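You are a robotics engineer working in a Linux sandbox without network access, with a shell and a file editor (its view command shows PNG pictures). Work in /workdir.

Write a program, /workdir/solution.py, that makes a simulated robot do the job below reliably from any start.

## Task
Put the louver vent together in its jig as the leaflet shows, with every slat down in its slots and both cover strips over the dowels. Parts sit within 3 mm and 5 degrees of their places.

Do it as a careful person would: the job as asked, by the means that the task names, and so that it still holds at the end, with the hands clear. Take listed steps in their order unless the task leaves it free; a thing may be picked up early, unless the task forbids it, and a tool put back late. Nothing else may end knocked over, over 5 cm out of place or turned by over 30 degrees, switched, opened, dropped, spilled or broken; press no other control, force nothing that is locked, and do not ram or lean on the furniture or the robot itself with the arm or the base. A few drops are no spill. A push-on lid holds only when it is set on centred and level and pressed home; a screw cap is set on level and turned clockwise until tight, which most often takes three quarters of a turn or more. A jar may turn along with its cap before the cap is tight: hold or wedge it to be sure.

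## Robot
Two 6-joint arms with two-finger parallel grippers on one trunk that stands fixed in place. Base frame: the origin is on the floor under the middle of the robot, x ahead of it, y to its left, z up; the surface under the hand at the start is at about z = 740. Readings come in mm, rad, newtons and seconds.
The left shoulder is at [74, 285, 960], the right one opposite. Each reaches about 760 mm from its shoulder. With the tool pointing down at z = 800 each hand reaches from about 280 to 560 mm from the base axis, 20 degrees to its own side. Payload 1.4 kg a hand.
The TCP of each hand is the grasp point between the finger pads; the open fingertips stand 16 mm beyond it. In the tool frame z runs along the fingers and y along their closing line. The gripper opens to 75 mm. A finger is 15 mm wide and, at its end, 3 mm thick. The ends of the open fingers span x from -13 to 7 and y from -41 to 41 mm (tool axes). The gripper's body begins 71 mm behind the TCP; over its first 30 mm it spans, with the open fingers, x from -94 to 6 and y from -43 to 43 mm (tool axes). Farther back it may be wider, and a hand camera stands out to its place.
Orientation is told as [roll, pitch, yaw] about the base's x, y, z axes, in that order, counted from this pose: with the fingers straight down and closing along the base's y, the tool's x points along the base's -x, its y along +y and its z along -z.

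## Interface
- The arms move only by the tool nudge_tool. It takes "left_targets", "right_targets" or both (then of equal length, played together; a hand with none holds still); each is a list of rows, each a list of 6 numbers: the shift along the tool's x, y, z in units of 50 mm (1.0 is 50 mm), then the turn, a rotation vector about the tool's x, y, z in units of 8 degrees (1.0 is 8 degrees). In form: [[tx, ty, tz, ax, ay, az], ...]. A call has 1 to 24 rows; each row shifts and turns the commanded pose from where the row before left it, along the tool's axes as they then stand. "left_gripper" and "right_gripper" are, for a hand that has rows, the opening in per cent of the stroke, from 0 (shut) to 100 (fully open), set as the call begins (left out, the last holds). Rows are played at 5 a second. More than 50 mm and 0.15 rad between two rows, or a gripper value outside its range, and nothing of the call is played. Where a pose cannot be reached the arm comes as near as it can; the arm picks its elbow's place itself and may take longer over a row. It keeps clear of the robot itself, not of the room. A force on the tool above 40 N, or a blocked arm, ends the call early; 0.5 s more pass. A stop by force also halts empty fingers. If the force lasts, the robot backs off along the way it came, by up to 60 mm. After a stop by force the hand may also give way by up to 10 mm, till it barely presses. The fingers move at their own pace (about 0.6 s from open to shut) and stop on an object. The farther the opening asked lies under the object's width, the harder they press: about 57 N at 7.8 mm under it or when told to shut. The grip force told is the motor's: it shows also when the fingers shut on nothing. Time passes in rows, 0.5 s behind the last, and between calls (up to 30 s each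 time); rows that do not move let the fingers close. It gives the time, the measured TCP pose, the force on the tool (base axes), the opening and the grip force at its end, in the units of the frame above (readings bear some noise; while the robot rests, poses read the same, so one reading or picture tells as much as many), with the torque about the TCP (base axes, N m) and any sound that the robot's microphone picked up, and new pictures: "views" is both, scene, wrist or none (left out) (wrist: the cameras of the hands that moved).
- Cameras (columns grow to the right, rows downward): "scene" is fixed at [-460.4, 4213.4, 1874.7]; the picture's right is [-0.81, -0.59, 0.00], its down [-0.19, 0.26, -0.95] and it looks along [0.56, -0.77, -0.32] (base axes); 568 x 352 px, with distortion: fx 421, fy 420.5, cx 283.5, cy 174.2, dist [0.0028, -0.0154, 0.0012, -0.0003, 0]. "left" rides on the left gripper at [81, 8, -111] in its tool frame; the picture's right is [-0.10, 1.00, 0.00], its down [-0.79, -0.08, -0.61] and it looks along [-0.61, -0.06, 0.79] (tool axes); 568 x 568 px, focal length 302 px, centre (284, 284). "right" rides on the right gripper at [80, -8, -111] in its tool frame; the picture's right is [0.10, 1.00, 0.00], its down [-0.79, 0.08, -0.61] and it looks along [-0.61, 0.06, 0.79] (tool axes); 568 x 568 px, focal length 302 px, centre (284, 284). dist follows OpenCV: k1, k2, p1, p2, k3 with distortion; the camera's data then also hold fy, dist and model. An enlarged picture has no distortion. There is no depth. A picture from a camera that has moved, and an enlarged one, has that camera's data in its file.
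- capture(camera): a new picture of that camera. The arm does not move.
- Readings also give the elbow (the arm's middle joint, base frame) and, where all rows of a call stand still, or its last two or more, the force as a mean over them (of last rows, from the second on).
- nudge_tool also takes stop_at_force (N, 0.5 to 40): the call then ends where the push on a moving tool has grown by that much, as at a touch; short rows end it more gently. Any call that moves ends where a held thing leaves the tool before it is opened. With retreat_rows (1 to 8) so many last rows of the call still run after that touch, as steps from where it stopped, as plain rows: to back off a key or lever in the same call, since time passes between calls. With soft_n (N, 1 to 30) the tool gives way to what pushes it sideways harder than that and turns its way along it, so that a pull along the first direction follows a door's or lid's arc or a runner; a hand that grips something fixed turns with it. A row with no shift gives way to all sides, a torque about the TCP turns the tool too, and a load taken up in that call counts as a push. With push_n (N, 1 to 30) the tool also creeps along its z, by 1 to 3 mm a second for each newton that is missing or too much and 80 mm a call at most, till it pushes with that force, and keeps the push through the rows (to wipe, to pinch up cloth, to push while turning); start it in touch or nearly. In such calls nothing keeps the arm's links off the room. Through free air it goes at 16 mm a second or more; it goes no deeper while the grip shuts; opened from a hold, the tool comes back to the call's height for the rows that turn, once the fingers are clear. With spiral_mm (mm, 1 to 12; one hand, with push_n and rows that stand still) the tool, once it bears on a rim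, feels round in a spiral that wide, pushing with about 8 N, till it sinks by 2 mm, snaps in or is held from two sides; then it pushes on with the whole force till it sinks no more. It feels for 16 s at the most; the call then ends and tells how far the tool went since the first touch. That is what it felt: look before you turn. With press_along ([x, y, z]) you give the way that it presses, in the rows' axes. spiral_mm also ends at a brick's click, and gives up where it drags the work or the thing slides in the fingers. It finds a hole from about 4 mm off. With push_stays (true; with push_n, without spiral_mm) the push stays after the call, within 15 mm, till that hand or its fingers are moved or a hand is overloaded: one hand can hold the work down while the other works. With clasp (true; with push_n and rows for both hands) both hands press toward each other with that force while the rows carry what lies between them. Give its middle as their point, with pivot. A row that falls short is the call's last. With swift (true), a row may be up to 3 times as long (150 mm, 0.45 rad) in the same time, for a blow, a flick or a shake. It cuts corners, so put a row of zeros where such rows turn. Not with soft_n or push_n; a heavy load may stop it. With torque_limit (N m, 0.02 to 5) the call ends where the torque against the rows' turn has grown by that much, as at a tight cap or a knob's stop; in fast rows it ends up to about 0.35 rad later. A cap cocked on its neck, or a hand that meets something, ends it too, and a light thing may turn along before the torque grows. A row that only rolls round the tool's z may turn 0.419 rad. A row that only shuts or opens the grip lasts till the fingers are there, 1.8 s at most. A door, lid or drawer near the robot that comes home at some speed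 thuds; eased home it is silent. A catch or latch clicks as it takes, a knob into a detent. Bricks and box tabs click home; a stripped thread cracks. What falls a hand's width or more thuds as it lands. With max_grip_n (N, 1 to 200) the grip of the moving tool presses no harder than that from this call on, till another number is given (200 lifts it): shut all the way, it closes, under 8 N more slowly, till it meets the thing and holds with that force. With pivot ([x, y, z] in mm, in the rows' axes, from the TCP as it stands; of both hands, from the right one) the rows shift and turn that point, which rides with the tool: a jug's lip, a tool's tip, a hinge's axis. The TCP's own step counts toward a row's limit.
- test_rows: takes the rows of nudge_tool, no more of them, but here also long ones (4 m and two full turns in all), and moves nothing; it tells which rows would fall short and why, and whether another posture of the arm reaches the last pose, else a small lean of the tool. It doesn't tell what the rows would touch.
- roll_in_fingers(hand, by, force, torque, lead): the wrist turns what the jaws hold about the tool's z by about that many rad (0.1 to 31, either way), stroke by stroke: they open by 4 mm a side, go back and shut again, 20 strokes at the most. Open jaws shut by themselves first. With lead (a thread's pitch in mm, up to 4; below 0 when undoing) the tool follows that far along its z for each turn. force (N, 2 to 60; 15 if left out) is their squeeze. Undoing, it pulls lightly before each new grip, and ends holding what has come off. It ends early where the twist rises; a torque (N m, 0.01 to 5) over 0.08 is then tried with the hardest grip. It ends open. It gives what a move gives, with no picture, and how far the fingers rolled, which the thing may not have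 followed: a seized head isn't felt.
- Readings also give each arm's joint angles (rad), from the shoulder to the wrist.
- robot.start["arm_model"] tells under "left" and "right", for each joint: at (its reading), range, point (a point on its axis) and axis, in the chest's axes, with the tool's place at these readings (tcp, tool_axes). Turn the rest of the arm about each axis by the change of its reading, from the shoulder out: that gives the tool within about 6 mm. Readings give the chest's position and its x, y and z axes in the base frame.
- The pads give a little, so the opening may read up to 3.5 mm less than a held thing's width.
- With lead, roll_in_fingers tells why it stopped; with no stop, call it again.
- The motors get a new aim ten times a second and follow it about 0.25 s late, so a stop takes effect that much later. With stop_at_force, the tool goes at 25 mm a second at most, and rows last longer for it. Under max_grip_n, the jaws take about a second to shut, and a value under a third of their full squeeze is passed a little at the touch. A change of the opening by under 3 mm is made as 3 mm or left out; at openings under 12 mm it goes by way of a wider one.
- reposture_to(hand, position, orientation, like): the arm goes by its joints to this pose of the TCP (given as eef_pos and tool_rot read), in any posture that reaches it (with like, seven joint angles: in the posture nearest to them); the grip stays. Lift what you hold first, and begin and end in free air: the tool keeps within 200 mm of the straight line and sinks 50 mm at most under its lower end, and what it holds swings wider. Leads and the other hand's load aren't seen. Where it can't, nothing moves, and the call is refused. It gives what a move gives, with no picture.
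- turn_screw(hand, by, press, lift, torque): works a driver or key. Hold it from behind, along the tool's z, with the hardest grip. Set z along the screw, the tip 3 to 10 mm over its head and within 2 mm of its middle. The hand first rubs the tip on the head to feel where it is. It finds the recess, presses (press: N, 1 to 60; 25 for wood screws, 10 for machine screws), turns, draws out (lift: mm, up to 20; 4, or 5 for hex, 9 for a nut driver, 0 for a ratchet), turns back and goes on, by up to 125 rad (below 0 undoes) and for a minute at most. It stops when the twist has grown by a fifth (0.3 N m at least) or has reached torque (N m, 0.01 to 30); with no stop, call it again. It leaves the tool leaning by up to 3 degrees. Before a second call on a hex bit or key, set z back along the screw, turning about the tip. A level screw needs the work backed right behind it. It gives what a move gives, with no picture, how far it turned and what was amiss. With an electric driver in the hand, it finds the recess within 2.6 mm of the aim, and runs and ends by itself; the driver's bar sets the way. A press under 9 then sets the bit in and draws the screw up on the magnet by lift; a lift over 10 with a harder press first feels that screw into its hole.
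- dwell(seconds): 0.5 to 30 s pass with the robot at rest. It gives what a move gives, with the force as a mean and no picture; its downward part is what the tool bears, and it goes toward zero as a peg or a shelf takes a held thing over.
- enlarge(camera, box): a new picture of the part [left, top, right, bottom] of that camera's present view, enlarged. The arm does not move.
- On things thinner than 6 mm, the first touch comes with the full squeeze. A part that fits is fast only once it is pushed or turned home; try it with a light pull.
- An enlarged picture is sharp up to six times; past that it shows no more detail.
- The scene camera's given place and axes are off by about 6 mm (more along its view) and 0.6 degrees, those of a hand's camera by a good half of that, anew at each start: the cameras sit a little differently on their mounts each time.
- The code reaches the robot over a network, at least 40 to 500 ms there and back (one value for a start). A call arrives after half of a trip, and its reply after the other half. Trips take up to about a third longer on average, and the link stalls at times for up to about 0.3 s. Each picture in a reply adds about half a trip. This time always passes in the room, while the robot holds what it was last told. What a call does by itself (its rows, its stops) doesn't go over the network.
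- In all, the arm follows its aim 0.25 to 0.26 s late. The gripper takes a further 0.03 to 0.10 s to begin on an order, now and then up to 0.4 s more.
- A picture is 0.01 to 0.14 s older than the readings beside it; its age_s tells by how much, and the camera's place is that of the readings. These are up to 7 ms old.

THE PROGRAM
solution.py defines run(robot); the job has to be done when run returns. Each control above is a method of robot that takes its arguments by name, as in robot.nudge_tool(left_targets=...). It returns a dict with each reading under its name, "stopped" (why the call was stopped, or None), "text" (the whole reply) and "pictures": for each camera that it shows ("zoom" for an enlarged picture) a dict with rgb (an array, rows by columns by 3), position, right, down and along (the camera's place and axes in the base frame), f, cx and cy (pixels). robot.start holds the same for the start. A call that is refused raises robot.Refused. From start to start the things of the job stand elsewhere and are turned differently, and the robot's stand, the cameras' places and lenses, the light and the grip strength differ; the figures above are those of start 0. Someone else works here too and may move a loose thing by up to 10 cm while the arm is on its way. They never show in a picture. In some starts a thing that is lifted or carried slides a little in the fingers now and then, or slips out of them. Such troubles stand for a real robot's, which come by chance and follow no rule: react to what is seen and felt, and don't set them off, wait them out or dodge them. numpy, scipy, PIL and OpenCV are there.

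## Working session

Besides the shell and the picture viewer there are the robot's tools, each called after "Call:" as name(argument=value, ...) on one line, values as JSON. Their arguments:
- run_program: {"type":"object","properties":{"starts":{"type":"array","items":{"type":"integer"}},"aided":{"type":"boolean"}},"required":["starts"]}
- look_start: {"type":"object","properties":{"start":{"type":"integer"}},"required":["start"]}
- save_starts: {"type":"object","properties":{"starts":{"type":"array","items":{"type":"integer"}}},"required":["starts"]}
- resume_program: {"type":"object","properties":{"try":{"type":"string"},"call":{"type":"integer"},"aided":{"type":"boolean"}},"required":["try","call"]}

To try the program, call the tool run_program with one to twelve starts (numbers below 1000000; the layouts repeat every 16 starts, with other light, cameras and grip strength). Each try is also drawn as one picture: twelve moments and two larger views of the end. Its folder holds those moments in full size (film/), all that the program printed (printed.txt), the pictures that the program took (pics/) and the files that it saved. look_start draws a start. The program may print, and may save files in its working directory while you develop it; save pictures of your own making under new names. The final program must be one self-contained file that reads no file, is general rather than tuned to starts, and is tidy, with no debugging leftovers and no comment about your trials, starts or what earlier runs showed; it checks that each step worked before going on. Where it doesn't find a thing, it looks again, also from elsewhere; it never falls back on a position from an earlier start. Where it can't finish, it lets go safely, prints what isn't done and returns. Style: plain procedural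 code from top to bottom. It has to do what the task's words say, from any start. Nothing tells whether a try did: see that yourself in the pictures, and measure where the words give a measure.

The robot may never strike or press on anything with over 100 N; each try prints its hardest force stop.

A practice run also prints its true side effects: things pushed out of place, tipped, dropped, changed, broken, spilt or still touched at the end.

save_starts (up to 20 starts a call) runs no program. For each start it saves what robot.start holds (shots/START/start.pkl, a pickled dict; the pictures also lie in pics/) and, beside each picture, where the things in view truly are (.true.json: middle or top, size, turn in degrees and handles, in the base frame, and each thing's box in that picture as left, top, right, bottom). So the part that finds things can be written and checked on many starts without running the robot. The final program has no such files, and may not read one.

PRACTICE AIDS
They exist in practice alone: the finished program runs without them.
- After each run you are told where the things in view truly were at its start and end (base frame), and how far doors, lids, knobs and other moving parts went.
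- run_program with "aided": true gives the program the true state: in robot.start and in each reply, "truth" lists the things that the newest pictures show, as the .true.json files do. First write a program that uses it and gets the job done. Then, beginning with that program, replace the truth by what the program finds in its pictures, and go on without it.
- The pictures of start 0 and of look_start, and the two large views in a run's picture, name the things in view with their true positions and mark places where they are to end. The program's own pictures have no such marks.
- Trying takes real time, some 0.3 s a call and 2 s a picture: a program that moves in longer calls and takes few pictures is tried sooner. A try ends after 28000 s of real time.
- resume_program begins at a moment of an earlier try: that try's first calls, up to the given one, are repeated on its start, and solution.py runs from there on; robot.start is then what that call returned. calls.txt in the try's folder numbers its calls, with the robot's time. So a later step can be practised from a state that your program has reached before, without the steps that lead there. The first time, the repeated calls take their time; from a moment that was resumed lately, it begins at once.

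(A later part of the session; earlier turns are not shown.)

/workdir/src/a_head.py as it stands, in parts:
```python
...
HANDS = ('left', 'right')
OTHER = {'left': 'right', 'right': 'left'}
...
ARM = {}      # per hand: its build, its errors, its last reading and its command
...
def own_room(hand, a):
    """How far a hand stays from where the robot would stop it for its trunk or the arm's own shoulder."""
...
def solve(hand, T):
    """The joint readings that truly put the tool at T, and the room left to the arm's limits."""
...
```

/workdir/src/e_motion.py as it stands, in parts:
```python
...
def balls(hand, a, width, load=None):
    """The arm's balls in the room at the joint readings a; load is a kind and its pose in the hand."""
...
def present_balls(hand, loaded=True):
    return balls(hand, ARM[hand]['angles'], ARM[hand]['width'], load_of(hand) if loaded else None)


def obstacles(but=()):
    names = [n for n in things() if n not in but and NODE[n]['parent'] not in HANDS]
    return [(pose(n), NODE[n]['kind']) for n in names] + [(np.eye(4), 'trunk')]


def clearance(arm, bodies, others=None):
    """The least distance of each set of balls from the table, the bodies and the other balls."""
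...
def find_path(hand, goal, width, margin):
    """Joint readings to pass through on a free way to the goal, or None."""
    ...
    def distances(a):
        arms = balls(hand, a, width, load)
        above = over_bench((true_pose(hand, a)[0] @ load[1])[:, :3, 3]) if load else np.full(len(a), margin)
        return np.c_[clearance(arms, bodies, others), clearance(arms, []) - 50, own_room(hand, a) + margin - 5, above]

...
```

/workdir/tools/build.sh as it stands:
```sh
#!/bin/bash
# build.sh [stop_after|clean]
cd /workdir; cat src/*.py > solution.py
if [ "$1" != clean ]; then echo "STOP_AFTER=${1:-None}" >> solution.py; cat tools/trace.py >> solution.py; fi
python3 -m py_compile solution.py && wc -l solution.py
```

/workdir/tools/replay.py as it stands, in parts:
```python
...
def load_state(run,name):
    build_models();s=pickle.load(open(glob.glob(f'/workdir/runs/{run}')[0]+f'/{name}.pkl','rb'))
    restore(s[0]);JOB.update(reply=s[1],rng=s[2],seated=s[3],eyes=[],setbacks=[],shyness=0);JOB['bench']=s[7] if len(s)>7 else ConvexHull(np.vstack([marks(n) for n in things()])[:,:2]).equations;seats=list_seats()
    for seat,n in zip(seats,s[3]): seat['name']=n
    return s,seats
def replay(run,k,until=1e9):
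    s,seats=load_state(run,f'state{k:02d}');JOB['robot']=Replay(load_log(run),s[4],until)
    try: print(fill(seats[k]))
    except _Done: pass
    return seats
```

```bash
cd /workdir; cat src/b_models.py src/c_filter.py; cat > /tmp/t.py <<'E'
exec(open('tools/dev.py').read()); exec(open('tools/replay.py').read())
s,seats=load_state('015_start14','sb0000')
print(s[6]); 
for h in HANDS:
    a=ARM[h]['angles'][None]; arms=balls(h,a,75); print(h,clearance(arms,obstacles(),present_balls(OTHER[h])),clearance(arms,[]),own_room(h,a))
E
python3 /tmp/t.py
```

```text
# ---------------------------------------------------------------- shapes of the things
# A part's frame lies in its middle, x along it and z up as it sits in the vent. The jig's frame
# lies on the table, x away from the robot and y to the left.

BOARD = 12.6                   # the jig's floor over the table
STOP = (121.0, 169.0, 12.8)    # inner faces of the red stops, and their height
PAD = (81.0, 129.0, 3.0)       # the raised middle of the jig
HOLE = (101.0, 149.0)          # the dowels' places
SLANT = 40.0                   # of the slots from upright, in degrees
SLOT_TOPS = -92.3 + 30.54 * np.arange(8)
SLOT_WIDTH = 9.2               # along the stile
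SLOT_FLOOR = -13.6
# Sections of a finger: height in the tool frame, its back edge and its thickness.
FINGER = np.array([(16, -8.4, 1.6), (6, -17.5, 3.3), (0, -21.6, 4.4), (-10.7, -28.2, 6.3), (-26, -38, 12.6),
                   (-36, -55, 20), (-45, -73, 25), (-57, -94, 28)])
FINGER_FRONT = 7.0


def hull(points):
    planes = ConvexHull(np.array(points, float)).equations
    return planes[np.unique(np.round(planes, 4), axis=0, return_index=True)[1]]


def corners(half):
    return np.array(list(itertools.product((-1, 1), repeat=3))) * half


def block(xs, ys, zs):
    return hull(list(itertools.product(xs, ys, zs)))


def line(a, b, n, weight=1.0):
    """Edge samples: rows of place, direction and weight."""
    a, b = np.array(a, float), np.array(b, float)
    inset = 1 / max(np.linalg.norm(b - a), 4)
    t = inset + (1 - 2 * inset) * (np.arange(n) + 0.5) / n
    return np.c_[a + t[:, None] * (b - a), np.tile(unit(b - a), (n, 1)), np.full(n, weight)]


def loop(points, counts, weight=1.0):
    return np.vstack([line(points[k], points[(k + 1) % len(points)], n, weight)
                      for k, n in enumerate(counts) if n])


def rim(x, y, z, counts, weight=1.0):
    return loop([(x, y, z), (-x, y, z), (-x, -y, z), (x, -y, z)], counts * 2, weight)


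def ring(x, z, radius):
    t = np.arange(12) * np.pi / 6
    return np.c_[triple(x + radius * np.cos(t), radius * np.sin(t), z), triple(-np.sin(t), np.cos(t), 0), 1 + 0 * t]


def bar(half, along, across):
    x, y, z = half
    edges = [rim(x, y, h, [along, across]) for h in (z, -z)]
    edges += [line((a, b, -z), (a, b, z), max(2, int(z / 3))) for a in (-x, x) for b in (-y, y)]
    return edges, [block((-x, x), (-y, y), (-z, z))]


def jig_shape():
    x, y, height = STOP
    edges, solids = [], []
    for sx, sy in itertools.product((-1, 1), repeat=2):
        outline = np.array([(x, y), (x - 60.5, y), (x - 60.5, y + 17), (x + 17, y + 17),
                            (x + 17, y - 50.5), (x, y - 50.5)]) * (sx, sy)
        heights = (BOARD, BOARD + height)
        edges += [loop([(*p, z) for p in outline], [6, 3, 8, 8, 3, 6]) for z in heights]
        edges += [line((*p, heights[0]), (*p, heights[1]), 2) for p in outline[1:]]
        solids += [block(outline[[1, 3], 0], outline[[1, 3], 1], heights),
                   block(outline[[3, 5], 0], outline[[3, 5], 1], heights)]
    for x, y, z in ((*PAD[:2], BOARD + PAD[2]), (141.8, 190.0, BOARD)):
        edges.append(rim(x, y, z, [10, 16], 0.5))
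        solids.append(block((-x, x), (-y, y), (0, z - 0.5)))
    return edges, solids


def stile_shape(side):
    """The slots open toward side * y and their tops lean toward +x."""
    out, face, back = -19 * side, 19 * side, 9 * side
    lean = (19 - SLOT_FLOOR) * np.tan(np.radians(SLANT))
    edges = [line((-130, out, 19), (130, out, 19), 26)]
    edges += [line((-168, y, -19), (168, y, -19), 16, 0.5) for y in (out, face)]
    solids = [block((-168, 168), (out, back), (-19, 0)), block((-130, 130), (out, back), (-19, 19)),
              block((-168, 168), (out, face), (-19, SLOT_FLOOR))]
    for s in (-1, 1):
        edges += [line((130 * s, out, 19), (130 * s, face, 19), 6), ring(HOLE[1] * s, 0, 5),
                  loop([(130 * s, out, 0), (168 * s, out, 0), (168 * s, face, 0), (130 * s, face, 0)], [5, 6, 5, 0])]
        for y in (out, face):
            edges += [line((130 * s, y, 0), (130 * s, y, 19), 3), line((168 * s, y, -19), (168 * s, y, 0), 3)]
        solids.append(block((130 * s, 168 * s), (out, face), (-19, 0)))
    for a, b in zip(SLOT_TOPS - SLOT_WIDTH / 2, SLOT_TOPS + SLOT_WIDTH / 2):
        edges += [loop([(a, face, 19), (a, back, 19), (b, back, 19), (b, face, 19)], [2, 2, 2, 0]),
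                  loop([(a, face, 19), (a - lean, face, SLOT_FLOOR), (b - lean, face, SLOT_FLOOR), (b, face, 19)],
                       [4, 1, 4, 0])]
    for a, b in zip(np.r_[-130, SLOT_TOPS + SLOT_WIDTH / 2], np.r_[SLOT_TOPS - SLOT_WIDTH / 2, 130]):
        edges.append(line((a, face, 19), (b, face, 19), 3))
        section = [(x, 19) for x in (a, b)] + [(x - lean * (abs(x) < 130), SLOT_FLOOR) for x in (a, b)]
        solids.append(hull([(x, y, z) for x, z in section for y in (back, face)]))
    return edges, solids


def rail_shape():
    edges = [rim(120, 19, 19, [24, 6])]
    for s in (-1, 1):
        edges += [ring(HOLE[0] * s, 19, 5), line((-81.7, 19 * s, -19), (81.7, 19 * s, -19), 10, 0.5),
                  loop([(81.7 * s, -19, 0), (120 * s, -19, 0), (120 * s, 19, 0), (81.7 * s, 19, 0)], [4, 4, 4, 0])]
        for y in (-19, 19):
            edges += [line((81.7 * s, y, 0), (81.7 * s, y, -19), 3), line((120 * s, y, 19), (120 * s, y, 0), 3)]
    return edges, [block((-120, 120), (-19, 19), (0, 19)), block((-81.7, 81.7), (-19, 19), (-19, 19))]


def dowel_shape():
    """Its outline as seen from +z; the model is turned about x to face each camera."""
    edges = [line((-27, y, 0), (27, y, 0), 14) for y in (-5, 5)]
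    return edges, [block((-29, 29), (-3.5, 3.5), (-3.5, 3.5))]


def leaflet_shape():
    foot, top = [(x, y, -132.5) for x in (-210, 210) for y in (-96.5, 96.5)], [(-210, 0, 132.5), (210, 0, 132.5)]
    edges = [line(foot[k], foot[k + 2], 40) for k in (0, 1)]
    edges += [line(p, top[k // 2], 24) for k, p in enumerate(foot)]
    return edges, [hull(foot + top)]


def finger_points(side):
    return np.array([(x, side * y, z) for z, back, thick in FINGER for x in (back, FINGER_FRONT) for y in (0, thick)])


def finger_shape(side):
    """Its edges are those that the hand's own camera sees against the room when it is open."""
    outer = [(FINGER_FRONT, side * thick, z) for z, back, thick in FINGER[:5]]
    inner = [(back, 0, z) for z, back, thick in FINGER[:5]]
    edges = [line(row[k], row[k + 1], 4) for row in (outer, inner) for k in range(4)]
    edges.append(line((FINGER_FRONT, -side, 16), (FINGER_FRONT, 2.6 * side, 16), 2))
    points = finger_points(side)
    return edges, [hull(points[:16]), hull(points[12:])]


def build_models():
    strip = bar((168, 17, 6), 28, 5)
    strip[0].extend(ring(HOLE[1] * s, z, 5.6) for s in (-1, 1) for z in (-6, 6))
    palm = [block((-94, 8), (-62, 62), (-101, -55)), block((-90, 2), (-46, 46), (-215, -100)),
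            block((0, 102), (-24, 24), (-138, -102))]
    trunk = [block((-200, 122), (-545, 545), (700, 846)), block((-70, 35), (-40, 40), (846, 1600))]
    shapes = {
        'jig': (jig_shape(), (142, 190, BOARD)),
        'near stile': (stile_shape(1), (168, 19, 19)),
        'far stile': (stile_shape(-1), (168, 19, 19)),
        'rail': (rail_shape(), (120, 19, 19)),
        'strip': (strip, (168, 17, 6)),
        'slat': (bar((91.5, 3, 18), 18, 2), (91.5, 3, 18)),
        'dowel': (dowel_shape(), (29, 5, 5)),
        'comb': (bar((70, 112, 10), 6, 8), (70, 112, 10)),
        'block': (bar((90, 19, 11), 16, 4), (90, 19, 11)),
        'leaflet': (leaflet_shape(), (210, 96.5, 132.5)),
        'finger+': (finger_shape(1), (94, 28, 57)),
        'finger-': (finger_shape(-1), (94, 28, 57)),
        'palm': (([np.zeros((0, 7))], palm), (102, 62, 215)),
        'link': (bar((34, 34, 34), 1, 1), (34, 34, 34)),
        'trunk': (([np.zeros((0, 7))], trunk), (122, 545, 1600)),
    }
    for kind, ((edges, solids), half) in shapes.items():
        most = max(len(s) for s in solids)
        padded = [np.pad(s, ((0, most - len(s)), (0, 0)), 'edge') for s in solids]
        MODEL[kind] = dict(edges=np.vstack(edges), solids=np.array(padded), half=np.array(half, float))


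# ---------------------------------------------------------------- the filter
# Each node is a frame that hangs on a parent: the floor (None), a hand or another node. Its error
# is a twist in its own axes. A hand's true pose follows from its reading and the arm's errors.

PLAY = spread(1.2, 0.2)        # what the arm's error model leaves over at any one posture


def new_states(sigmas):
    P = JOB['P']
    JOB['P'] = np.pad(P, (0, len(sigmas)))
    at = slice(len(P), len(P) + len(sigmas))
    JOB['P'][at, at] = np.diag(np.square(sigmas))
    return at


def set_node(name, parent, T, sigmas, kind=None):
    """Make a node, or start it afresh, at the pose T in its parent's frame."""
    if name not in NODE:
        NODE[name] = dict(at=new_states(sigmas), kind=kind)
    at, P = NODE[name]['at'], JOB['P']
    P[at], P[:, at] = 0, 0
    P[at, at] = np.diag(np.square(sigmas))
    NODE[name].update(parent=parent, T=T, known=True)


def loosen(name, sigmas, about=np.eye(4)):
    """Add doubt to a node, told in a frame that has the given pose in the node's own."""
    at, root = NODE[name]['at'], adjoint(about) * sigmas
    JOB['P'][at, at] += root @ root.T


def start_filter(start):
    JOB.update(P=np.zeros((0, 0)), rng=np.random.default_rng(1), shyness=0, bench=None)
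    for hand in HANDS:
        learn_arm(start, hand)
        ARM[hand].update(read=reading(start, hand), command=reading(start, hand), bias=np.zeros(6),
                         at=new_states([0.035] * 6 + [0, 0.002, 0.003, 0.025, 0.025, 0.02]))
        set_node(hand + ' base', None, np.eye(4), np.zeros(6))
        loosen(hand + ' base', spread(6, 1.2), frame(ARM[hand]['base'] + UP * ARM[hand]['shoulder'][1]))
        set_node(hand + ' play', None, np.eye(4), PLAY)
        mount = inv(ARM[hand]['read']) @ camera_pose(start['pictures'][hand])
        set_node(hand + ' camera', hand, mount, spread(3, 0.45))
    take_reading(start)


def reading(reply, hand):
    R = Rotation.from_euler('xyz', reply[hand + '_tool_rot']).as_matrix() @ np.diag([-1.0, 1.0, -1.0])
    return frame(reply[hand + '_eef_pos'], R)


def camera_pose(picture):
    axes = np.c_[picture['right'], picture['down'], picture['along']]
    return frame(picture['position'], Rotation.from_matrix(axes).as_matrix())


def take_reading(reply):
    """Follow the arms to their new readings; the farther one went, the less its play is known."""
    JOB['reply'] = {key: value for key, value in reply.items() if key != 'pictures'}
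    for hand in HANDS:
        arm, play = ARM[hand], NODE[hand + ' play']
        T = reading(reply, hand)
        mm, degrees = gap(arm['read'], T)
        far = mm / 200 + degrees / 35
        keep = np.exp(-far ** 2 / (far + 0.5))
        play['T'] = twist(keep * untwist(play['T']))
        JOB['P'][play['at']] *= keep
        JOB['P'][:, play['at']] *= keep
        loosen(hand + ' play', PLAY * np.sqrt(1 - keep ** 2))
        arm.update(read=T, angles=angles(hand, T)[0], width=reply[hand + '_width'], true=None)


def tool_state(hand):
    arm = ARM[hand]
    if arm['true'] is None:
        T, points, axes = true_pose(hand, arm['angles'])
        joints = np.c_[np.cross(points, axes), axes].T
        arm['true'] = T, np.c_[joints, joints * weight_torques(hand, arm['angles'])]
    return arm['true']


def pose(name):
    if name is None:
        return np.eye(4)
    if name in HANDS:
        return tool_state(name)[0]
    return pose(NODE[name]['parent']) @ NODE[name]['T']


def influence(name):
    """How a frame's pose in the room moves with each state of the filter."""
    if name is None:
        return np.zeros((6, len(JOB['P'])))
    if name in HANDS:
        B = influence(name + ' base')
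        B[:, NODE[name + ' play']['at']] = adjoint(pose(name))
        B[:, ARM[name]['at']] = tool_state(name)[1]
        return B
    B = influence(NODE[name]['parent'])
    B[:, NODE[name]['at']] += adjoint(pose(name))
    return B


def relation(name, other, offset=np.eye(4)):
    """How the twist of a frame against another moves with the states, in the first one's axes."""
    return adjoint(inv(pose(name) @ offset)) @ (influence(name) - influence(other))


def absorb(A, H, g, floor):
    """Take in a measurement of the twist A x, given by its information H and gradient g."""
    P = JOB['P']
    PA = P @ A.T
    K = PA @ np.linalg.inv(np.eye(6) + H @ (A @ PA + np.diag(floor ** 2)))
    dx = K @ g
    P -= K @ H @ PA.T
    JOB['P'] = (P + P.T) / 2
    for node in NODE.values():
        node['T'] = node['T'] @ twist(dx[node['at']])
    for arm in ARM.values():
        arm.update(errors=arm['errors'] + dx[arm['at']], true=None)


def snapshot():
    return JOB['P'].copy(), {k: dict(v) for k, v in NODE.items()}, {k: dict(v) for k, v in ARM.items()}


def restore(saved):
    JOB['P'] = saved[0].copy()
    for table, kept in zip((NODE, ARM), saved[1:]):
        table.clear()
        table.update({k: dict(v) for k, v in kept.items()})


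def known(name):
    return name is None or name in HANDS or NODE[name]['known'] and known(NODE[name]['parent'])


def things():
    return [name for name, node in NODE.items() if node['kind'] and known(name)]


def family(name):
    """A thing and what stands in it."""
    return [name] + [n for n, node in NODE.items() if node['parent'] == name and node['known']]
('go', ('right', array([[  -0.5 ,    0.87,   -0.04,  177.5 ],
       [   0.86,    0.5 ,    0.08, -503.32],
       [   0.09,    0.  ,   -1.  ,  965.  ],
       [   0.  ,    0.  ,    0.  ,    1.  ]])), {'first': False})
left [66.1] [172.1] [139.6]
right [66.1] [172.1] [43.68]
```

```bash
cd /workdir; sed -i 's/if load else np.full(len(a), margin)/if load else np.full(len(a), np.inf)/' src/e_motion.py; cat > /tmp/t.py <<'E'
exec(open('tools/dev.py').read()); exec(open('tools/replay.py').read())
s,seats=load_state('015_start14','sb0000')
print(find_path('right',solve('right',s[6][1][1])[0],75,20))
E
python3 /tmp/t.py; tools/build.sh; cat src/d_vision.py
```

```text
[[ 0.11 -1.57  1.49  1.64  0.    0.11]
 [-1.05 -1.46  1.55  1.57 -0.   -0.  ]]
2048 solution.py


# ---------------------------------------------------------------- fitting edges to pictures

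FREE_ROWS = 392                # below this row the hand's own body fills its picture
FIT_FLOOR = spread(0.12, 0.04)
SURPRISE = spread(2.5, 0.5)    # how far an arm may stand from its error model in a new kind of posture


def make_view(hand, picture):
    rgb = np.asarray(picture['rgb'])
    return dict(hand=hand, reply=JOB['reply'], f=picture['f'], centre=np.array([picture['cx'], picture['cy']]) - 0.5,
                log=np.log(rgb.astype(np.float32) + 12), horizon=(FREE_ROWS - 284) / 302)


def project(view, points):
    return view['f'] * points[..., :2] / np.maximum(points[..., 2:], 1) + view['centre']


def in_picture(view, points, border=4):
    pixels = project(view, points)
    inside = ((pixels > border) & (pixels < len(view['log']) - 1 - border)).all(-1)
    return inside & (points[..., 2] > 30) & (points[..., 1] < view['horizon'] * points[..., 2])


def finger_offsets(width):
    return {'finger+': shift(y=width / 2), 'finger-': shift(y=-width / 2)}


def hand_bodies(T, width, own=False):
    """What a hand hides, as pose, kind and margin."""
    bodies = [(T @ offset, kind, 2.0) for kind, offset in finger_offsets(width).items()]
    return bodies if own else bodies + [(T, 'palm', 2.0)]


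def bodies_in_room(hand, own=True):
    """What may hide things from a hand's camera, with or without its own fingers."""
    bodies = [(pose(name), NODE[name]['kind'], -0.3) for name in things()] + [(np.eye(4), 'trunk', 0)]
    bodies += hand_bodies(pose(OTHER[hand]), ARM[OTHER[hand]]['width'])
    return bodies + hand_bodies(pose(hand), ARM[hand]['width'], True) * own


def hidden(eye, points, bodies):
    """True where the line of sight from the eye to a point passes through a body."""
    hit = np.zeros(len(points), bool)
    rays = unit(points - eye)
    for T, kind, margin in bodies:
        model, to = MODEL[kind], T[:3, 3] - eye
        near = ~hit & (to @ to - np.maximum(rays @ to, 0) ** 2 < 1.1 * model['half'] @ model['half'])
        if near.any():
            normals = model['solids'][..., :3]
            outside = normals @ (-to @ T[:3, :3]) + model['solids'][..., 3] - margin
            rate = np.einsum('nk,spk->nsp', (points[near] - eye) @ T[:3, :3], normals)
            t = -outside / np.where(np.abs(rate) < 1e-9, 1e-9, rate)
            enter, leave = np.where(rate <= -1e-9, t, 0).max(2), np.where(rate > -1e-9, t, 1).min(2)
            hit[near] = (np.maximum(enter, 0) < np.minimum(leave, 1)).any(1)
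    return hit


def model_edges(kind, T, eye):
    """Edge samples of a thing in its own frame; those of a dowel depend on where it is seen from."""
    if kind != 'dowel':
        return MODEL[kind]['edges']
    x, y, z = put(inv(T), [eye])[0]
    t = np.radians([-50, -25, 0, 25, 50])
    edges = [MODEL[kind]['edges']]
    for end in (-1, 1):
        side = -1 if x * end > 29 else 1
        radius, reach = (3.2, 29) if abs(x - 29 * end) < np.hypot(y, z) else (5, 27)
        edges.append(np.c_[triple(end * reach, radius * np.sin(t), side * radius * np.cos(t)),
                           triple(0, np.cos(t), -side * np.sin(t)), 1 + 0 * t])
    edges = np.vstack(edges)
    R = turn([np.arctan2(-y, z), 0, 0])
    return np.c_[edges[:, :3] @ R.T, edges[:, 3:6] @ R.T, edges[:, 6]]


def visible_edges(view, C, kind, T, bodies):
    """The samples that the camera at C sees, their pixels and normals, and how a twist moves them."""
    edges = model_edges(kind, T, C[:3, 3])
    seen = inv(C) @ T
    edges = edges[in_picture(view, put(seen, edges[:, :3]))]
    edges = edges[~hidden(C[:3, 3], put(T, edges[:, :3]), bodies)]
    points = put(seen, edges[:, :3])
    tangents = project(view, points + edges[:, 3:6] @ seen[:3, :3].T) - project(view, points)
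    long = np.linalg.norm(tangents, axis=1) > 0.15 * view['f'] / points[:, 2]
    edges, points, tangents = edges[long], points[long], unit(tangents[long])
    normals = np.c_[-tangents[:, 1], tangents[:, 0]]
    pull = np.c_[normals, -(normals * points[:, :2]).sum(1) / points[:, 2]] * view['f'] / points[:, 2:]
    pull = pull @ seen[:3, :3]
    return edges, project(view, points), normals, np.c_[pull, np.cross(edges[:, :3], pull)]


def sample(image, pixels):
    flat = pixels.reshape(len(pixels), -1, 2).astype(np.float32)
    values = cv2.remap(image, flat[..., 0], flat[..., 1], cv2.INTER_LINEAR, borderMode=cv2.BORDER_REPLICATE)
    return values.reshape(pixels.shape[:-1] + image.shape[2:])


def edge_peaks(view, pixels, normals, reach, blur, inward=None):
    """Offsets and strengths of the clearest steps along each normal; with inward, of steps to red."""
    steps = np.arange(-reach - 3, reach + 3.1, 0.5)
    along = pixels[:, None] + steps[:, None] * normals[:, None]
    sideways = 1.5 * np.c_[normals[:, 1], -normals[:, 0]][:, None]
    profile = sum(sample(view['log'], along + s * sideways) for s in (-1, 0, 1)) / 3
    slope = gaussian_filter1d(profile, 2 * blur, axis=1, order=1)[:, 6:-6] * 2 * blur / 0.9
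    if inward is None:
        slope = np.sqrt((slope ** 2).mean(2))
    else:
        slope = 2 * (slope[..., 0] - slope[..., 1]) * np.sign((normals * inward).sum(1, keepdims=True))
    inner = slope[:, 1:-1]
    tops = np.where((inner > slope[:, :-2]) & (inner >= slope[:, 2:]) & (inner > 0.012), inner, 0)
    j = np.argsort(-tops, axis=1)[:, :3 + reach // 6]
    a, b, c, height = (np.take_along_axis(v, j, 1) for v in (slope[:, :-2], inner, slope[:, 2:], tops))
    offsets = (j + 1 + np.clip(0.5 * (a - c) / np.minimum(a - 2 * b + c, -1e-9), -0.5, 0.5)) / 2 - reach
    return offsets, height ** 2 / (height ** 2 + 0.04 ** 2)


def best_draw(offsets, strengths, weights, A, reach, fine):
    """The draw z of the prior whose shifts A z meet the most edges, by annealed sampling."""
    rng, steps = JOB['rng'], np.arange(-reach, reach + 0.1, 0.5)
    rows = np.arange(len(A)) * (len(steps) + 2)
    draws = rng.standard_normal((1500, 6))
    draws[0] = 0
    width = max(np.sqrt((A ** 2).sum(1).mean()) / 3, fine)
    while True:
        table = (strengths[..., None] * np.exp(-0.5 * ((offsets[..., None] - steps) / width) ** 2)).max(1)
        table = np.pad(table * weights[:, None], ((0, 0), (1, 1))).ravel()
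        stride = np.linalg.cholesky(np.linalg.inv(3 * A.T @ A / len(A) / width ** 2 + 4 * np.eye(6)))
        for _ in range(2):
            bins = np.clip(np.rint(2 * (draws @ A.T + reach)).astype(int) + 1, 0, len(steps) + 1)
            score = table[bins + rows].sum(1) - 0.7 * (draws ** 2).sum(1)
            best = draws[np.argsort(-score)[:20]]
            draws = np.repeat(best, 20, 0) + rng.standard_normal((400, 6)) @ stride.T * rng.uniform(0.2, 1.2, (400, 1))
            draws[::20] = best
        if width <= fine:
            return best[0]
        width = max(width / 1.7, fine)


def fit_edges(view, C, kind, T, prior, bodies):
    """Fit one model to a view. Gives the measurement and how well the edges bear it out, or None."""
    d, own = np.zeros(6), [kind] * ('solids' in MODEL[kind])
    for first in (True, False):
        moved = T @ twist(d)
        edges, pixels, normals, J = visible_edges(view, C, kind, moved, bodies + [(moved, k, -0.3) for k in own])
        if len(edges) < 10:
            return None
        weights = edges[:, 6]
        scale = view['f'] / np.median(put(inv(C) @ moved, edges[:, :3])[:, 2])
        fine = np.hypot(0.7, 0.3 * scale)
        doubt = np.sqrt(np.einsum('ni,ij,nj->n', J, prior, J).mean()) if first else 0
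        reach = int(np.clip(3 * doubt + 3 * fine, 4, 70))
        inward = project(view, (inv(C) @ moved)[:3, 3]) - pixels if kind == 'dowel' else None
        offsets, strengths = edge_peaks(view, pixels, normals, reach, np.hypot(0.85, 0.25 * scale), inward)
        offsets += (J @ d)[:, None]
        if doubt > fine:
            root = np.linalg.cholesky(prior)
            d = root @ best_draw(offsets, strengths, weights, J @ root, reach, 1.2 * fine)
        for width in fine * np.array([1.5, 1.2, 1, 1, 1]):
            near = strengths * np.exp(-0.5 * ((offsets - (J @ d)[:, None]) / width) ** 2)
            total = near.sum(1)
            borne = total / (total + 0.15)
            W = J.T * (borne * weights / (1.3 * width) ** 2)
            H, g = W @ J, W @ ((near * offsets).sum(1) / np.maximum(total, 1e-12))
            d = prior @ np.linalg.solve(np.eye(6) + H @ prior, g)
        if np.abs(J @ d).max() < 2 * fine:
            break
    met = near.max(1)
    ends = (np.abs(J[:, 0]) > 0.5 * np.linalg.norm(J[:, :3], axis=1)) & (np.abs(edges[:, 0]) > 0.75 * MODEL[kind]['half'][0])
    tally = np.array([[weights[part] @ met[part], weights[part].sum()] for part in (~ends, ends)])
    return dict(H=H, g=g, twist=d, tally=tally)


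def support(tally):
    """A tally holds the edge samples that were met and those in sight: of the body, and of the ends."""
    return tally[:, 0].sum() / (tally[:, 1].sum() + 3)


def credit(tally):
    """Like support, but the ends count for much: a bar that slid along itself misses only there."""
    return (tally[:, 0] / (tally[:, 1] + (8, 3))) @ (0.6, 0.4)


def measure(view, name, least=0.42):
    """Fit a thing to a view and take the fit in if the picture bears it out. Gives the edge tally."""
    camera, kind, T = view['hand'] + ' camera', NODE[name]['kind'], pose(name)
    C = pose(camera)
    if not in_picture(view, put(inv(C) @ T, MODEL[kind]['edges'][::2, :3])).any():
        return np.zeros((2, 2))
    A = relation(name, camera)
    bodies = [b for b in bodies_in_room(view['hand']) if b[1] != kind or not np.array_equal(b[0], T)]
    fit = fit_edges(view, C, kind, T, A @ JOB['P'] @ A.T + np.diag(FIT_FLOOR ** 2), bodies)
    if fit is None:
        return np.zeros((2, 2))
    if support(fit['tally']) > least:
        absorb(A, fit['H'], fit['g'], FIT_FLOOR)
    return fit['tally']


def measure_fingers(view):
    """Fit the open fingers to their own camera's picture, which tells how it sits on its mount."""
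    take_reading(view['reply'])
    hand, camera = view['hand'], view['hand'] + ' camera'
    both = [MODEL[kind]['edges'] + np.r_[T[:3, 3], 0, 0, 0, 0] for kind, T in finger_offsets(ARM[hand]['width']).items()]
    MODEL['fingers'] = dict(edges=np.vstack(both), half=MODEL['finger+']['half'])
    A = relation(hand, camera)
    fit = fit_edges(view, pose(camera), 'fingers', pose(hand), A @ JOB['P'] @ A.T + np.diag(FIT_FLOOR ** 2), [])
    if fit and support(fit['tally']) > 0.55:
        absorb(A, fit['H'], fit['g'], spread(0.3, 1.0))


def register(view, names):
    """Fit things that stand still to a view all at once, which finds the camera's place even if it is far off."""
    take_reading(view['reply'])
    hand, camera = view['hand'], view['hand'] + ' camera'
    C, bodies, rows = pose(camera), bodies_in_room(view['hand']), []
    for name in names:
        kind, T = NODE[name]['kind'], inv(pose('jig')) @ pose(name)
        edges = visible_edges(view, C, kind, pose(name), bodies)[0]
        rows.append(np.c_[put(T, edges[:, :3]), edges[:, 3:6] @ T[:3, :3].T, edges[:, 6] * min(0.6, 70 / (len(edges) + 1))])
    MODEL['room'] = dict(edges=np.vstack(rows), half=MODEL['jig']['half'])
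    A, play = relation('jig', camera), NODE[hand + ' play']['at']
    root = A[:, play] * SURPRISE
    fit = fit_edges(view, C, 'room', pose('jig'), A @ JOB['P'] @ A.T + root @ root.T, [])
    if fit and fit['tally'][:, 1].sum() > 45 and support(fit['tally']) > 0.4:
        surprise = np.linalg.solve(A[:, play], fit['twist'])
        JOB['P'][play, play] += np.outer(surprise, surprise) / 2
        absorb(A, fit['H'] / 4, fit['g'] / 4, FIT_FLOOR)


def measure_all(view, names=None):
    """Fit the things to a view, those that the camera's place is best fixed by first."""
    take_reading(view['reply'])
    C = inv(pose(view['hand'] + ' camera'))

    def worth(name):
        edges = MODEL[NODE[name]['kind']]['edges']
        own = JOB['P'][NODE[name]['at'], NODE[name]['at']]
        sure = 1 if name == 'jig' else 1 / (1 + np.trace(own[:3, :3]))
        return sure * in_picture(view, put(C @ pose(name), edges[:, :3])).sum()

    names = [n for n in things() if n not in ('leaflet', 'comb', 'block')] if names is None else names
    return {name: measure(view, name) for name in sorted(names, key=worth, reverse=True)}


# ---------------------------------------------------------------- finding things

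def on_level(view, C, pixels, height):
    """Where the rays through these pixels meet a level plane."""
    rays = np.concatenate([(pixels - view['centre']) / view['f'], np.ones(pixels.shape[:-1] + (1,))], -1) @ C[:3, :3].T
    return C[:3, 3] + rays * (height - C[2, 3]) / np.minimum(rays[..., 2:], -1e-3)


def off_stops(points):
    """How far points in the jig's frame lie beside the middle lines of its stops."""
    x, y = np.abs(points[..., 0]) - STOP[0] - 8.5, np.abs(points[..., 1]) - STOP[1] - 8.5
    return np.minimum(np.hypot(x - np.clip(x, -63, 0), y), np.hypot(x, y - np.clip(y, -53, 0)))


def sight_jig(view):
    """Lay the stops over the red pixels of a view, then fit the jig's edges. True if they hold."""
    take_reading(view['reply'])
    saved, camera, rng = snapshot(), view['hand'] + ' camera', JOB['rng']
    r, g, b = cv2.split(cv2.GaussianBlur(view['log'], (0, 0), 0.7))
    pixels = np.argwhere((r - 2 * g + b)[:FREE_ROWS] > 0.4)[:, ::-1]
    ground = on_level(view, pose(camera), pixels, TABLE + BOARD + 10)
    near = np.flatnonzero(np.hypot(ground[:, 0], ground[:, 1]) < 1000)
    if len(near) < 200:
        return False
    near = rng.choice(near, 150, p=unit(np.linalg.norm(ground[near] - pose(camera)[:3, 3], axis=1)) ** 2)
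    if 'jig' not in NODE:
        middle = np.percentile(ground[near], [10, 90], axis=0).mean(0)
        set_node('jig', None, shift(*middle[:2], TABLE), spread((70, 70, 0), (0, 0, 15)), 'jig')
    A, eye = relation('jig', camera), inv(pose('jig')) @ pose(camera)
    rays = np.c_[(pixels[near] - view['centre']) / view['f'], np.ones(len(near))]
    root = np.linalg.cholesky(A @ JOB['P'] @ A.T)
    draws = rng.standard_normal((6000, 6))
    for width in np.geomspace(40, 7, 14):
        eyes = inv(twist(draws @ root.T)) @ eye
        way = rays @ np.swapaxes(eyes[:, :3, :3], 1, 2)
        hits = eyes[:, None, :3, 3] + way * (BOARD + 10 - eyes[:, None, 2:3, 3]) / np.minimum(way[..., 2:], -1e-3)
        score = np.exp(-0.5 * (off_stops(hits) / width) ** 2).sum(1) - 0.6 * (draws ** 2).sum(1)
        order = np.argsort(-score)[:60]
        best, hits = draws[order], hits[order[0]]
        draws = best[rng.integers(60, size=1200)] + rng.multivariate_normal(np.zeros(6), 0.7 * np.cov(best.T), 1200)
    met = hits[off_stops(hits) < 14]
    if (np.bincount((met[:, :2] > 0) @ [1, 2], minlength=4) > 4).sum() >= 3:
        seen, H = inv(eye) @ twist(root @ best[0]), np.diag(spread(5, 1.5) ** -2.0)
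        for last in (False, False, True):
            P = JOB['P'].copy()
            absorb(relation('jig', camera), H, H @ untwist(inv(pose('jig')) @ pose(camera) @ seen), FIT_FLOOR)
            JOB['P'] = JOB['P'] if last else P
        if support(measure(view, 'jig')) > 0.5:
            return True
    restore(saved)
    return False


def prepare_search(view):
    """Straight segments of a view, and how strongly it shows an edge of each of eight directions."""
    if 'segments' in view:
        return
    smooth = cv2.GaussianBlur(view['log'], (0, 0), 0.8)
    gx, gy = (cv2.Sobel(smooth, cv2.CV_32F, a, 1 - a) / 8 for a in (1, 0))
    xx, xy, yy = (cv2.GaussianBlur((a * b).mean(2), (0, 0), 0.8) for a, b in ((gx, gx), (gx, gy), (gy, gy)))
    maps = []
    for t in np.arange(8) * np.pi / 4:
        power = np.maximum(1.5 * ((xx - yy) * np.cos(t) + 2 * xy * np.sin(t)) - (xx + yy) / 2, 0)
        maps.append(cv2.GaussianBlur(power / (power + 0.045 ** 2), (0, 0), 1.0))
    free = np.ones(xx.shape, np.uint8)
    free[int(view['centre'][1] + view['horizon'] * view['f']):] = 0
    camera = inv(NODE[view['hand'] + ' camera']['T'])
    for side in (-1, 1):
        points = finger_points(side) + (0, side * view['reply'][view['hand'] + '_width'] / 2, 0)
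        cv2.fillConvexPoly(free, cv2.convexHull(project(view, put(camera, points)).astype(np.int32)), 0)
    free = cv2.erode(free, np.ones((9, 9), np.uint8), borderValue=0)
    view['maps'] = np.where(free, np.array(maps), -1).astype(np.float16)
    warm = smooth[..., 0] - smooth[..., 1]
    around = cv2.medianBlur(np.clip(100 * warm + 100, 0, 255).astype(np.uint8), 41) / 100 - 1
    warmth = np.clip((warm - np.maximum(around, np.percentile(warm[free > 0], 60))) / 0.13, 0, 1)
    warmth[cv2.dilate((smooth @ np.float32([1, -2, 1]) > 0.45).astype(np.uint8), np.ones((5, 5))) > 0] = 0
    view['warmth'] = np.where(free, warmth, -1).astype(np.float16)
    grey = cv2.normalize(smooth.mean(2), None, 0, 255, cv2.NORM_MINMAX).astype(np.uint8)
    found = cv2.createLineSegmentDetector(cv2.LSD_REFINE_STD, 0.8, 0.6, 1.2).detect(grey)[0]
    ends = np.zeros((0, 2, 2)) if found is None else found.reshape(-1, 2, 2).astype(float)
    middle = np.clip(ends.mean(1), 0, len(free) - 1).astype(int)
    view['segments'] = ends[(np.linalg.norm(ends[:, 0] - ends[:, 1], axis=1) > 20) & (free[middle[:, 1], middle[:, 0]] > 0)]


def top_outline(name, rest):
    """About a hundred samples of the upper edges of a thing at rest, with those of the slats in it."""
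    kind, rows = NODE[name]['kind'], []
    members = [(rest, kind)]
    if kind == 'comb':
        members = [(rest @ NODE[n]['T'], 'slat') for n in family(name)[1:]]
    for T, kind in members:
        edges = model_edges(kind, T, T[:3, 3] + 1000 * UP)
        edges = np.c_[put(T, edges[:, :3]), edges[:, 3:6] @ T[:3, :3].T, edges[:, 6]]
        upper = (edges[:, 2] > T[2, 3] - 0.1) & (np.abs(edges[:, 5]) < 0.1)
        rows.append(edges[upper | (kind == 'leaflet')])
    edges = np.vstack(rows)
    lengthwise = np.abs(edges[:, 3]) > 0.99
    level = edges[lengthwise, 2].max()
    guides = np.unique(np.round(edges[lengthwise & (edges[:, 2] > level - 0.1), 1], 1))
    guides = guides if len(members) > 1 else guides[[0, -1]]
    edges[:, 6] = np.where(lengthwise, 0.6 / lengthwise.sum(), 0.4 / max((~lengthwise).sum(), 1))
    edges = edges[JOB['rng'].permutation(len(edges))[:100]]
    return edges, guides, level


def look_up(maps, layer, pixels):
    pixels = np.clip(np.rint(pixels), 0, maps.shape[1] - 1).astype(int)
    return maps[layer, pixels[..., 1], pixels[..., 0]].astype(np.float32)


def outline_score(view, C, edges, T):
    """Evidence of a view for an outline at each pose, and the share of it that the view shows."""
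    seen = inv(C) @ T
    pixels = project(view, put(seen, edges[:, :3]))
    tangents = project(view, put(seen, edges[:, :3] + edges[:, 3:6])) - pixels
    way = np.rint(np.arctan2(tangents[..., 0], -tangents[..., 1]) * 8 / np.pi).astype(int) % 8
    value = look_up(view['maps'], way, pixels)
    weights = edges[:, 6] / edges[:, 6].sum()
    return np.maximum(value, 0) @ weights, (value >= 0) @ weights


def distinct(places, score, count, mm, degrees):
    """The best places, no two of them alike."""
    kept, order = [], np.argsort(-score)[:3000]
    while len(order) and len(kept) < count:
        kept.append(order[0])
        d = places[order] - places[order[0]]
        order = order[(np.hypot(d[:, 0], d[:, 1]) > mm) | (np.abs((d[:, 2] + 180) % 360 - 180) > degrees)]
    return places[kept], score[kept]


def level_pose(places, height):
    return shift(places[:, 0], places[:, 1], height) @ spin(z=places[:, 2])


def places_by_edges(name, views, cameras, rest, height):
    """Lay the outline along the straight segments of each view. Gives the places and their judge."""
    edges, guides, level = top_outline(name, rest)
    half, found = np.abs(edges[:, 0]).max(), [np.zeros((0, 3))]
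    turns = (0, 180) if 'stile' in name or name == 'comb' else (0,)
    for view, C in zip(views, cameras):
        places = []
        for a, b in on_level(view, C, view['segments'], height + level)[..., :2] @ [1, 1j]:
            spare = half + 8 - abs(b - a) / 2
            if 0 < spare < 0.8 * half + 8 and abs(a + b) < 2200:
                slide, guide, flip = grid(np.arange(-spare, spare, 4), guides, turns)
                yaw = np.angle(b - a) + np.radians(flip)
                middle = (a + b) / 2 + (slide - 1j * guide) * np.exp(1j * yaw)
                places.append(np.c_[middle.real, middle.imag, np.degrees(yaw)])
        if places:
            places = vacant(name, np.vstack(places), rest, height)
            value, share = outline_score(view, C, edges[:50], level_pose(places, height))
            found.append(distinct(places, (value + 0.06) / (share + 0.4), 25, 8, 3)[0])

    def judge(places):
        T = level_pose(places, height)
        value, share = np.sum([outline_score(view, C, edges, T) for view, C in zip(views, cameras)], 0)
        return (value + 0.06) / (share + 0.6)

    return np.vstack(found), judge


def places_by_colour(name, views, cameras, rest, height):
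    """Dowels are redder than the wood round them. Gives places for them or their block, and the judge."""
    axis = triple([10, -4, 23] if name == 'block' else [0, -22, 22], 0, 0)
    members = [NODE[n]['T'] for n in family(name)[1:]] or [np.eye(4)]
    spots = np.vstack([put(rest @ T, axis) for T in members])

    def evidence(points):
        value = np.array([look_up(view['warmth'][None], 0, project(view, put(inv(C), points)))
                          for view, C in zip(views, cameras)])
        return np.maximum(value, 0).sum(0) / ((value >= 0).sum(0) + 0.6)

    def judge(places):
        value = evidence(put(level_pose(places, height), spots)).reshape(len(places), len(members), 3)
        return (value.mean(2) + value.min(2)).mean(1) / 2

    cells = triple(*grid(np.arange(120, 900, 3), np.arange(-750, 750, 3), height + spots[0, 2]))
    cells = distinct(cells, evidence(cells), 150, 4, 1)[0]
    k, yaw = grid(np.arange(len(cells)), np.arange(0, 360, 3))
    middle = cells[k] @ [1, 1j, 0] - (spots[0] @ [1, 1j, 0]) * np.exp(1j * np.radians(yaw))
    return vacant(name, np.c_[middle.real, middle.imag, yaw], rest, height), judge


def likely_places(name, views, rest, floor):
    """The poses, with their scores, at which a thing lying on this floor fits all the views best."""
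    half, cameras = MODEL[NODE[name]['kind']]['half'], []
    height = floor + np.abs(rest[2, :3]) @ half
    for view in views:
        take_reading(view['reply'])
        prepare_search(view)
        cameras.append(pose(view['hand'] + ' camera'))
    method = places_by_colour if NODE[name]['kind'] in ('dowel', 'block') else places_by_edges
    places, judge = method(name, views, cameras, rest, height)
    if not len(places):
        return []
    for count, stride in ((40, 3.0), (20, 2.0), (10, 1.0)):
        places = np.repeat(distinct(places, judge(places), count, 10, 4)[0], 20, 0)
        steps = JOB['rng'].standard_normal(places.shape) * stride * (1, 1, 30 / half[0])
        places = places + steps * (np.arange(len(places)) % 20 > 0)[:, None]
    if 'stile' not in name and len(family(name)) == 1:
        places[:, 2] %= 180
    places, score = distinct(places, judge(places), 5, 14, 5)
    return list(zip(score, level_pose(places, height) @ rest))


def vacant(name, places, rest, height):
    """Those places at which a thing would be clear of the other things."""
    half = np.abs(rest[:3, :3]) @ MODEL[NODE[name]['kind']]['half']
    foot = triple(*grid(np.linspace(-0.9, 0.9, 5), (-0.7, 0.7), -1)) * half + 3 * UP
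    places = places[(places[:, 0] > 100) & (np.abs(places[:, 1]) < 900)]
    for T, kind in obstacles(family(name)):
        size = MODEL[kind]['half']
        near = np.hypot(*(places[:, :2] - T[:2, 3]).T) < np.linalg.norm(half) + np.linalg.norm(size)
        points = put(inv(T) @ level_pose(places[near], height), foot)
        near[near] = (np.abs(points) < size - 1).all(-1).any(-1)
        places = places[~near]
    return places


def rest_on(name, T, mm, degrees):
    """Start a thing afresh at a pose in the room, lying level there."""
    upright = np.abs(T[2, :3]) ** 2
    sigmas = spread(mm + (0.25 - mm) * upright, 0.12 + (degrees - 0.12) * upright)
    set_node(name, 'jig', inv(pose('jig')) @ T, sigmas)


def try_pose(name, T, views):
    """Set a thing at a pose and fit it to the views. Gives the tally of its edges."""
    rest_on(name, T, 2.5, 150 / MODEL[NODE[name]['kind']]['half'][0])
    members = [n for n in family(name) if n not in ('comb', 'block')]
    return sum(sum(measure_all(view, members).values()) for view in views)


def find(names, views, rests=((np.eye(4), TABLE),), least=0.45):
    """Look all over these views for things, in each way that they may lie, and keep the best find."""
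    saved, best = snapshot(), (least, None)
    for name in names:
        guesses = [guess for rest, floor in rests for guess in likely_places(name, views, rest, floor)]
        guesses.sort(key=lambda guess: -guess[0])
        for rough, T in guesses[:5]:
            if rough > 0.75 * guesses[0][0]:
                score = credit(try_pose(name, T, views))
                if score > best[0]:
                    best = score, snapshot()
                restore(saved)
    if best[1]:
        restore(best[1])
    return bool(best[1])


def list_things():
    """Name all the things of the job; the slats and dowels begin in their holders."""
    for name in ('leaflet', 'comb', 'block', 'near stile', 'far stile', 'rail 1', 'rail 2', 'strip 1', 'strip 2'):
        set_node(name, 'jig', np.eye(4), np.zeros(6), name.rstrip(' 12'))
        NODE[name]['known'] = False
    for k in range(8):
        set_node(f'slat {k + 1}', 'comb', shift(0, 28 * k - 98, 16), spread((1, 0.4, 0.2), (1.5, 0.1, 0.3)), 'slat')
    for k in range(4):
        set_node(f'dowel {k + 1}', 'block', shift(45 * k - 67.5, 0, 23) @ spin(y=-90),
                 spread((0.2, 0.6, 0.6), (0, 1.5, 1.5)), 'dowel')
```

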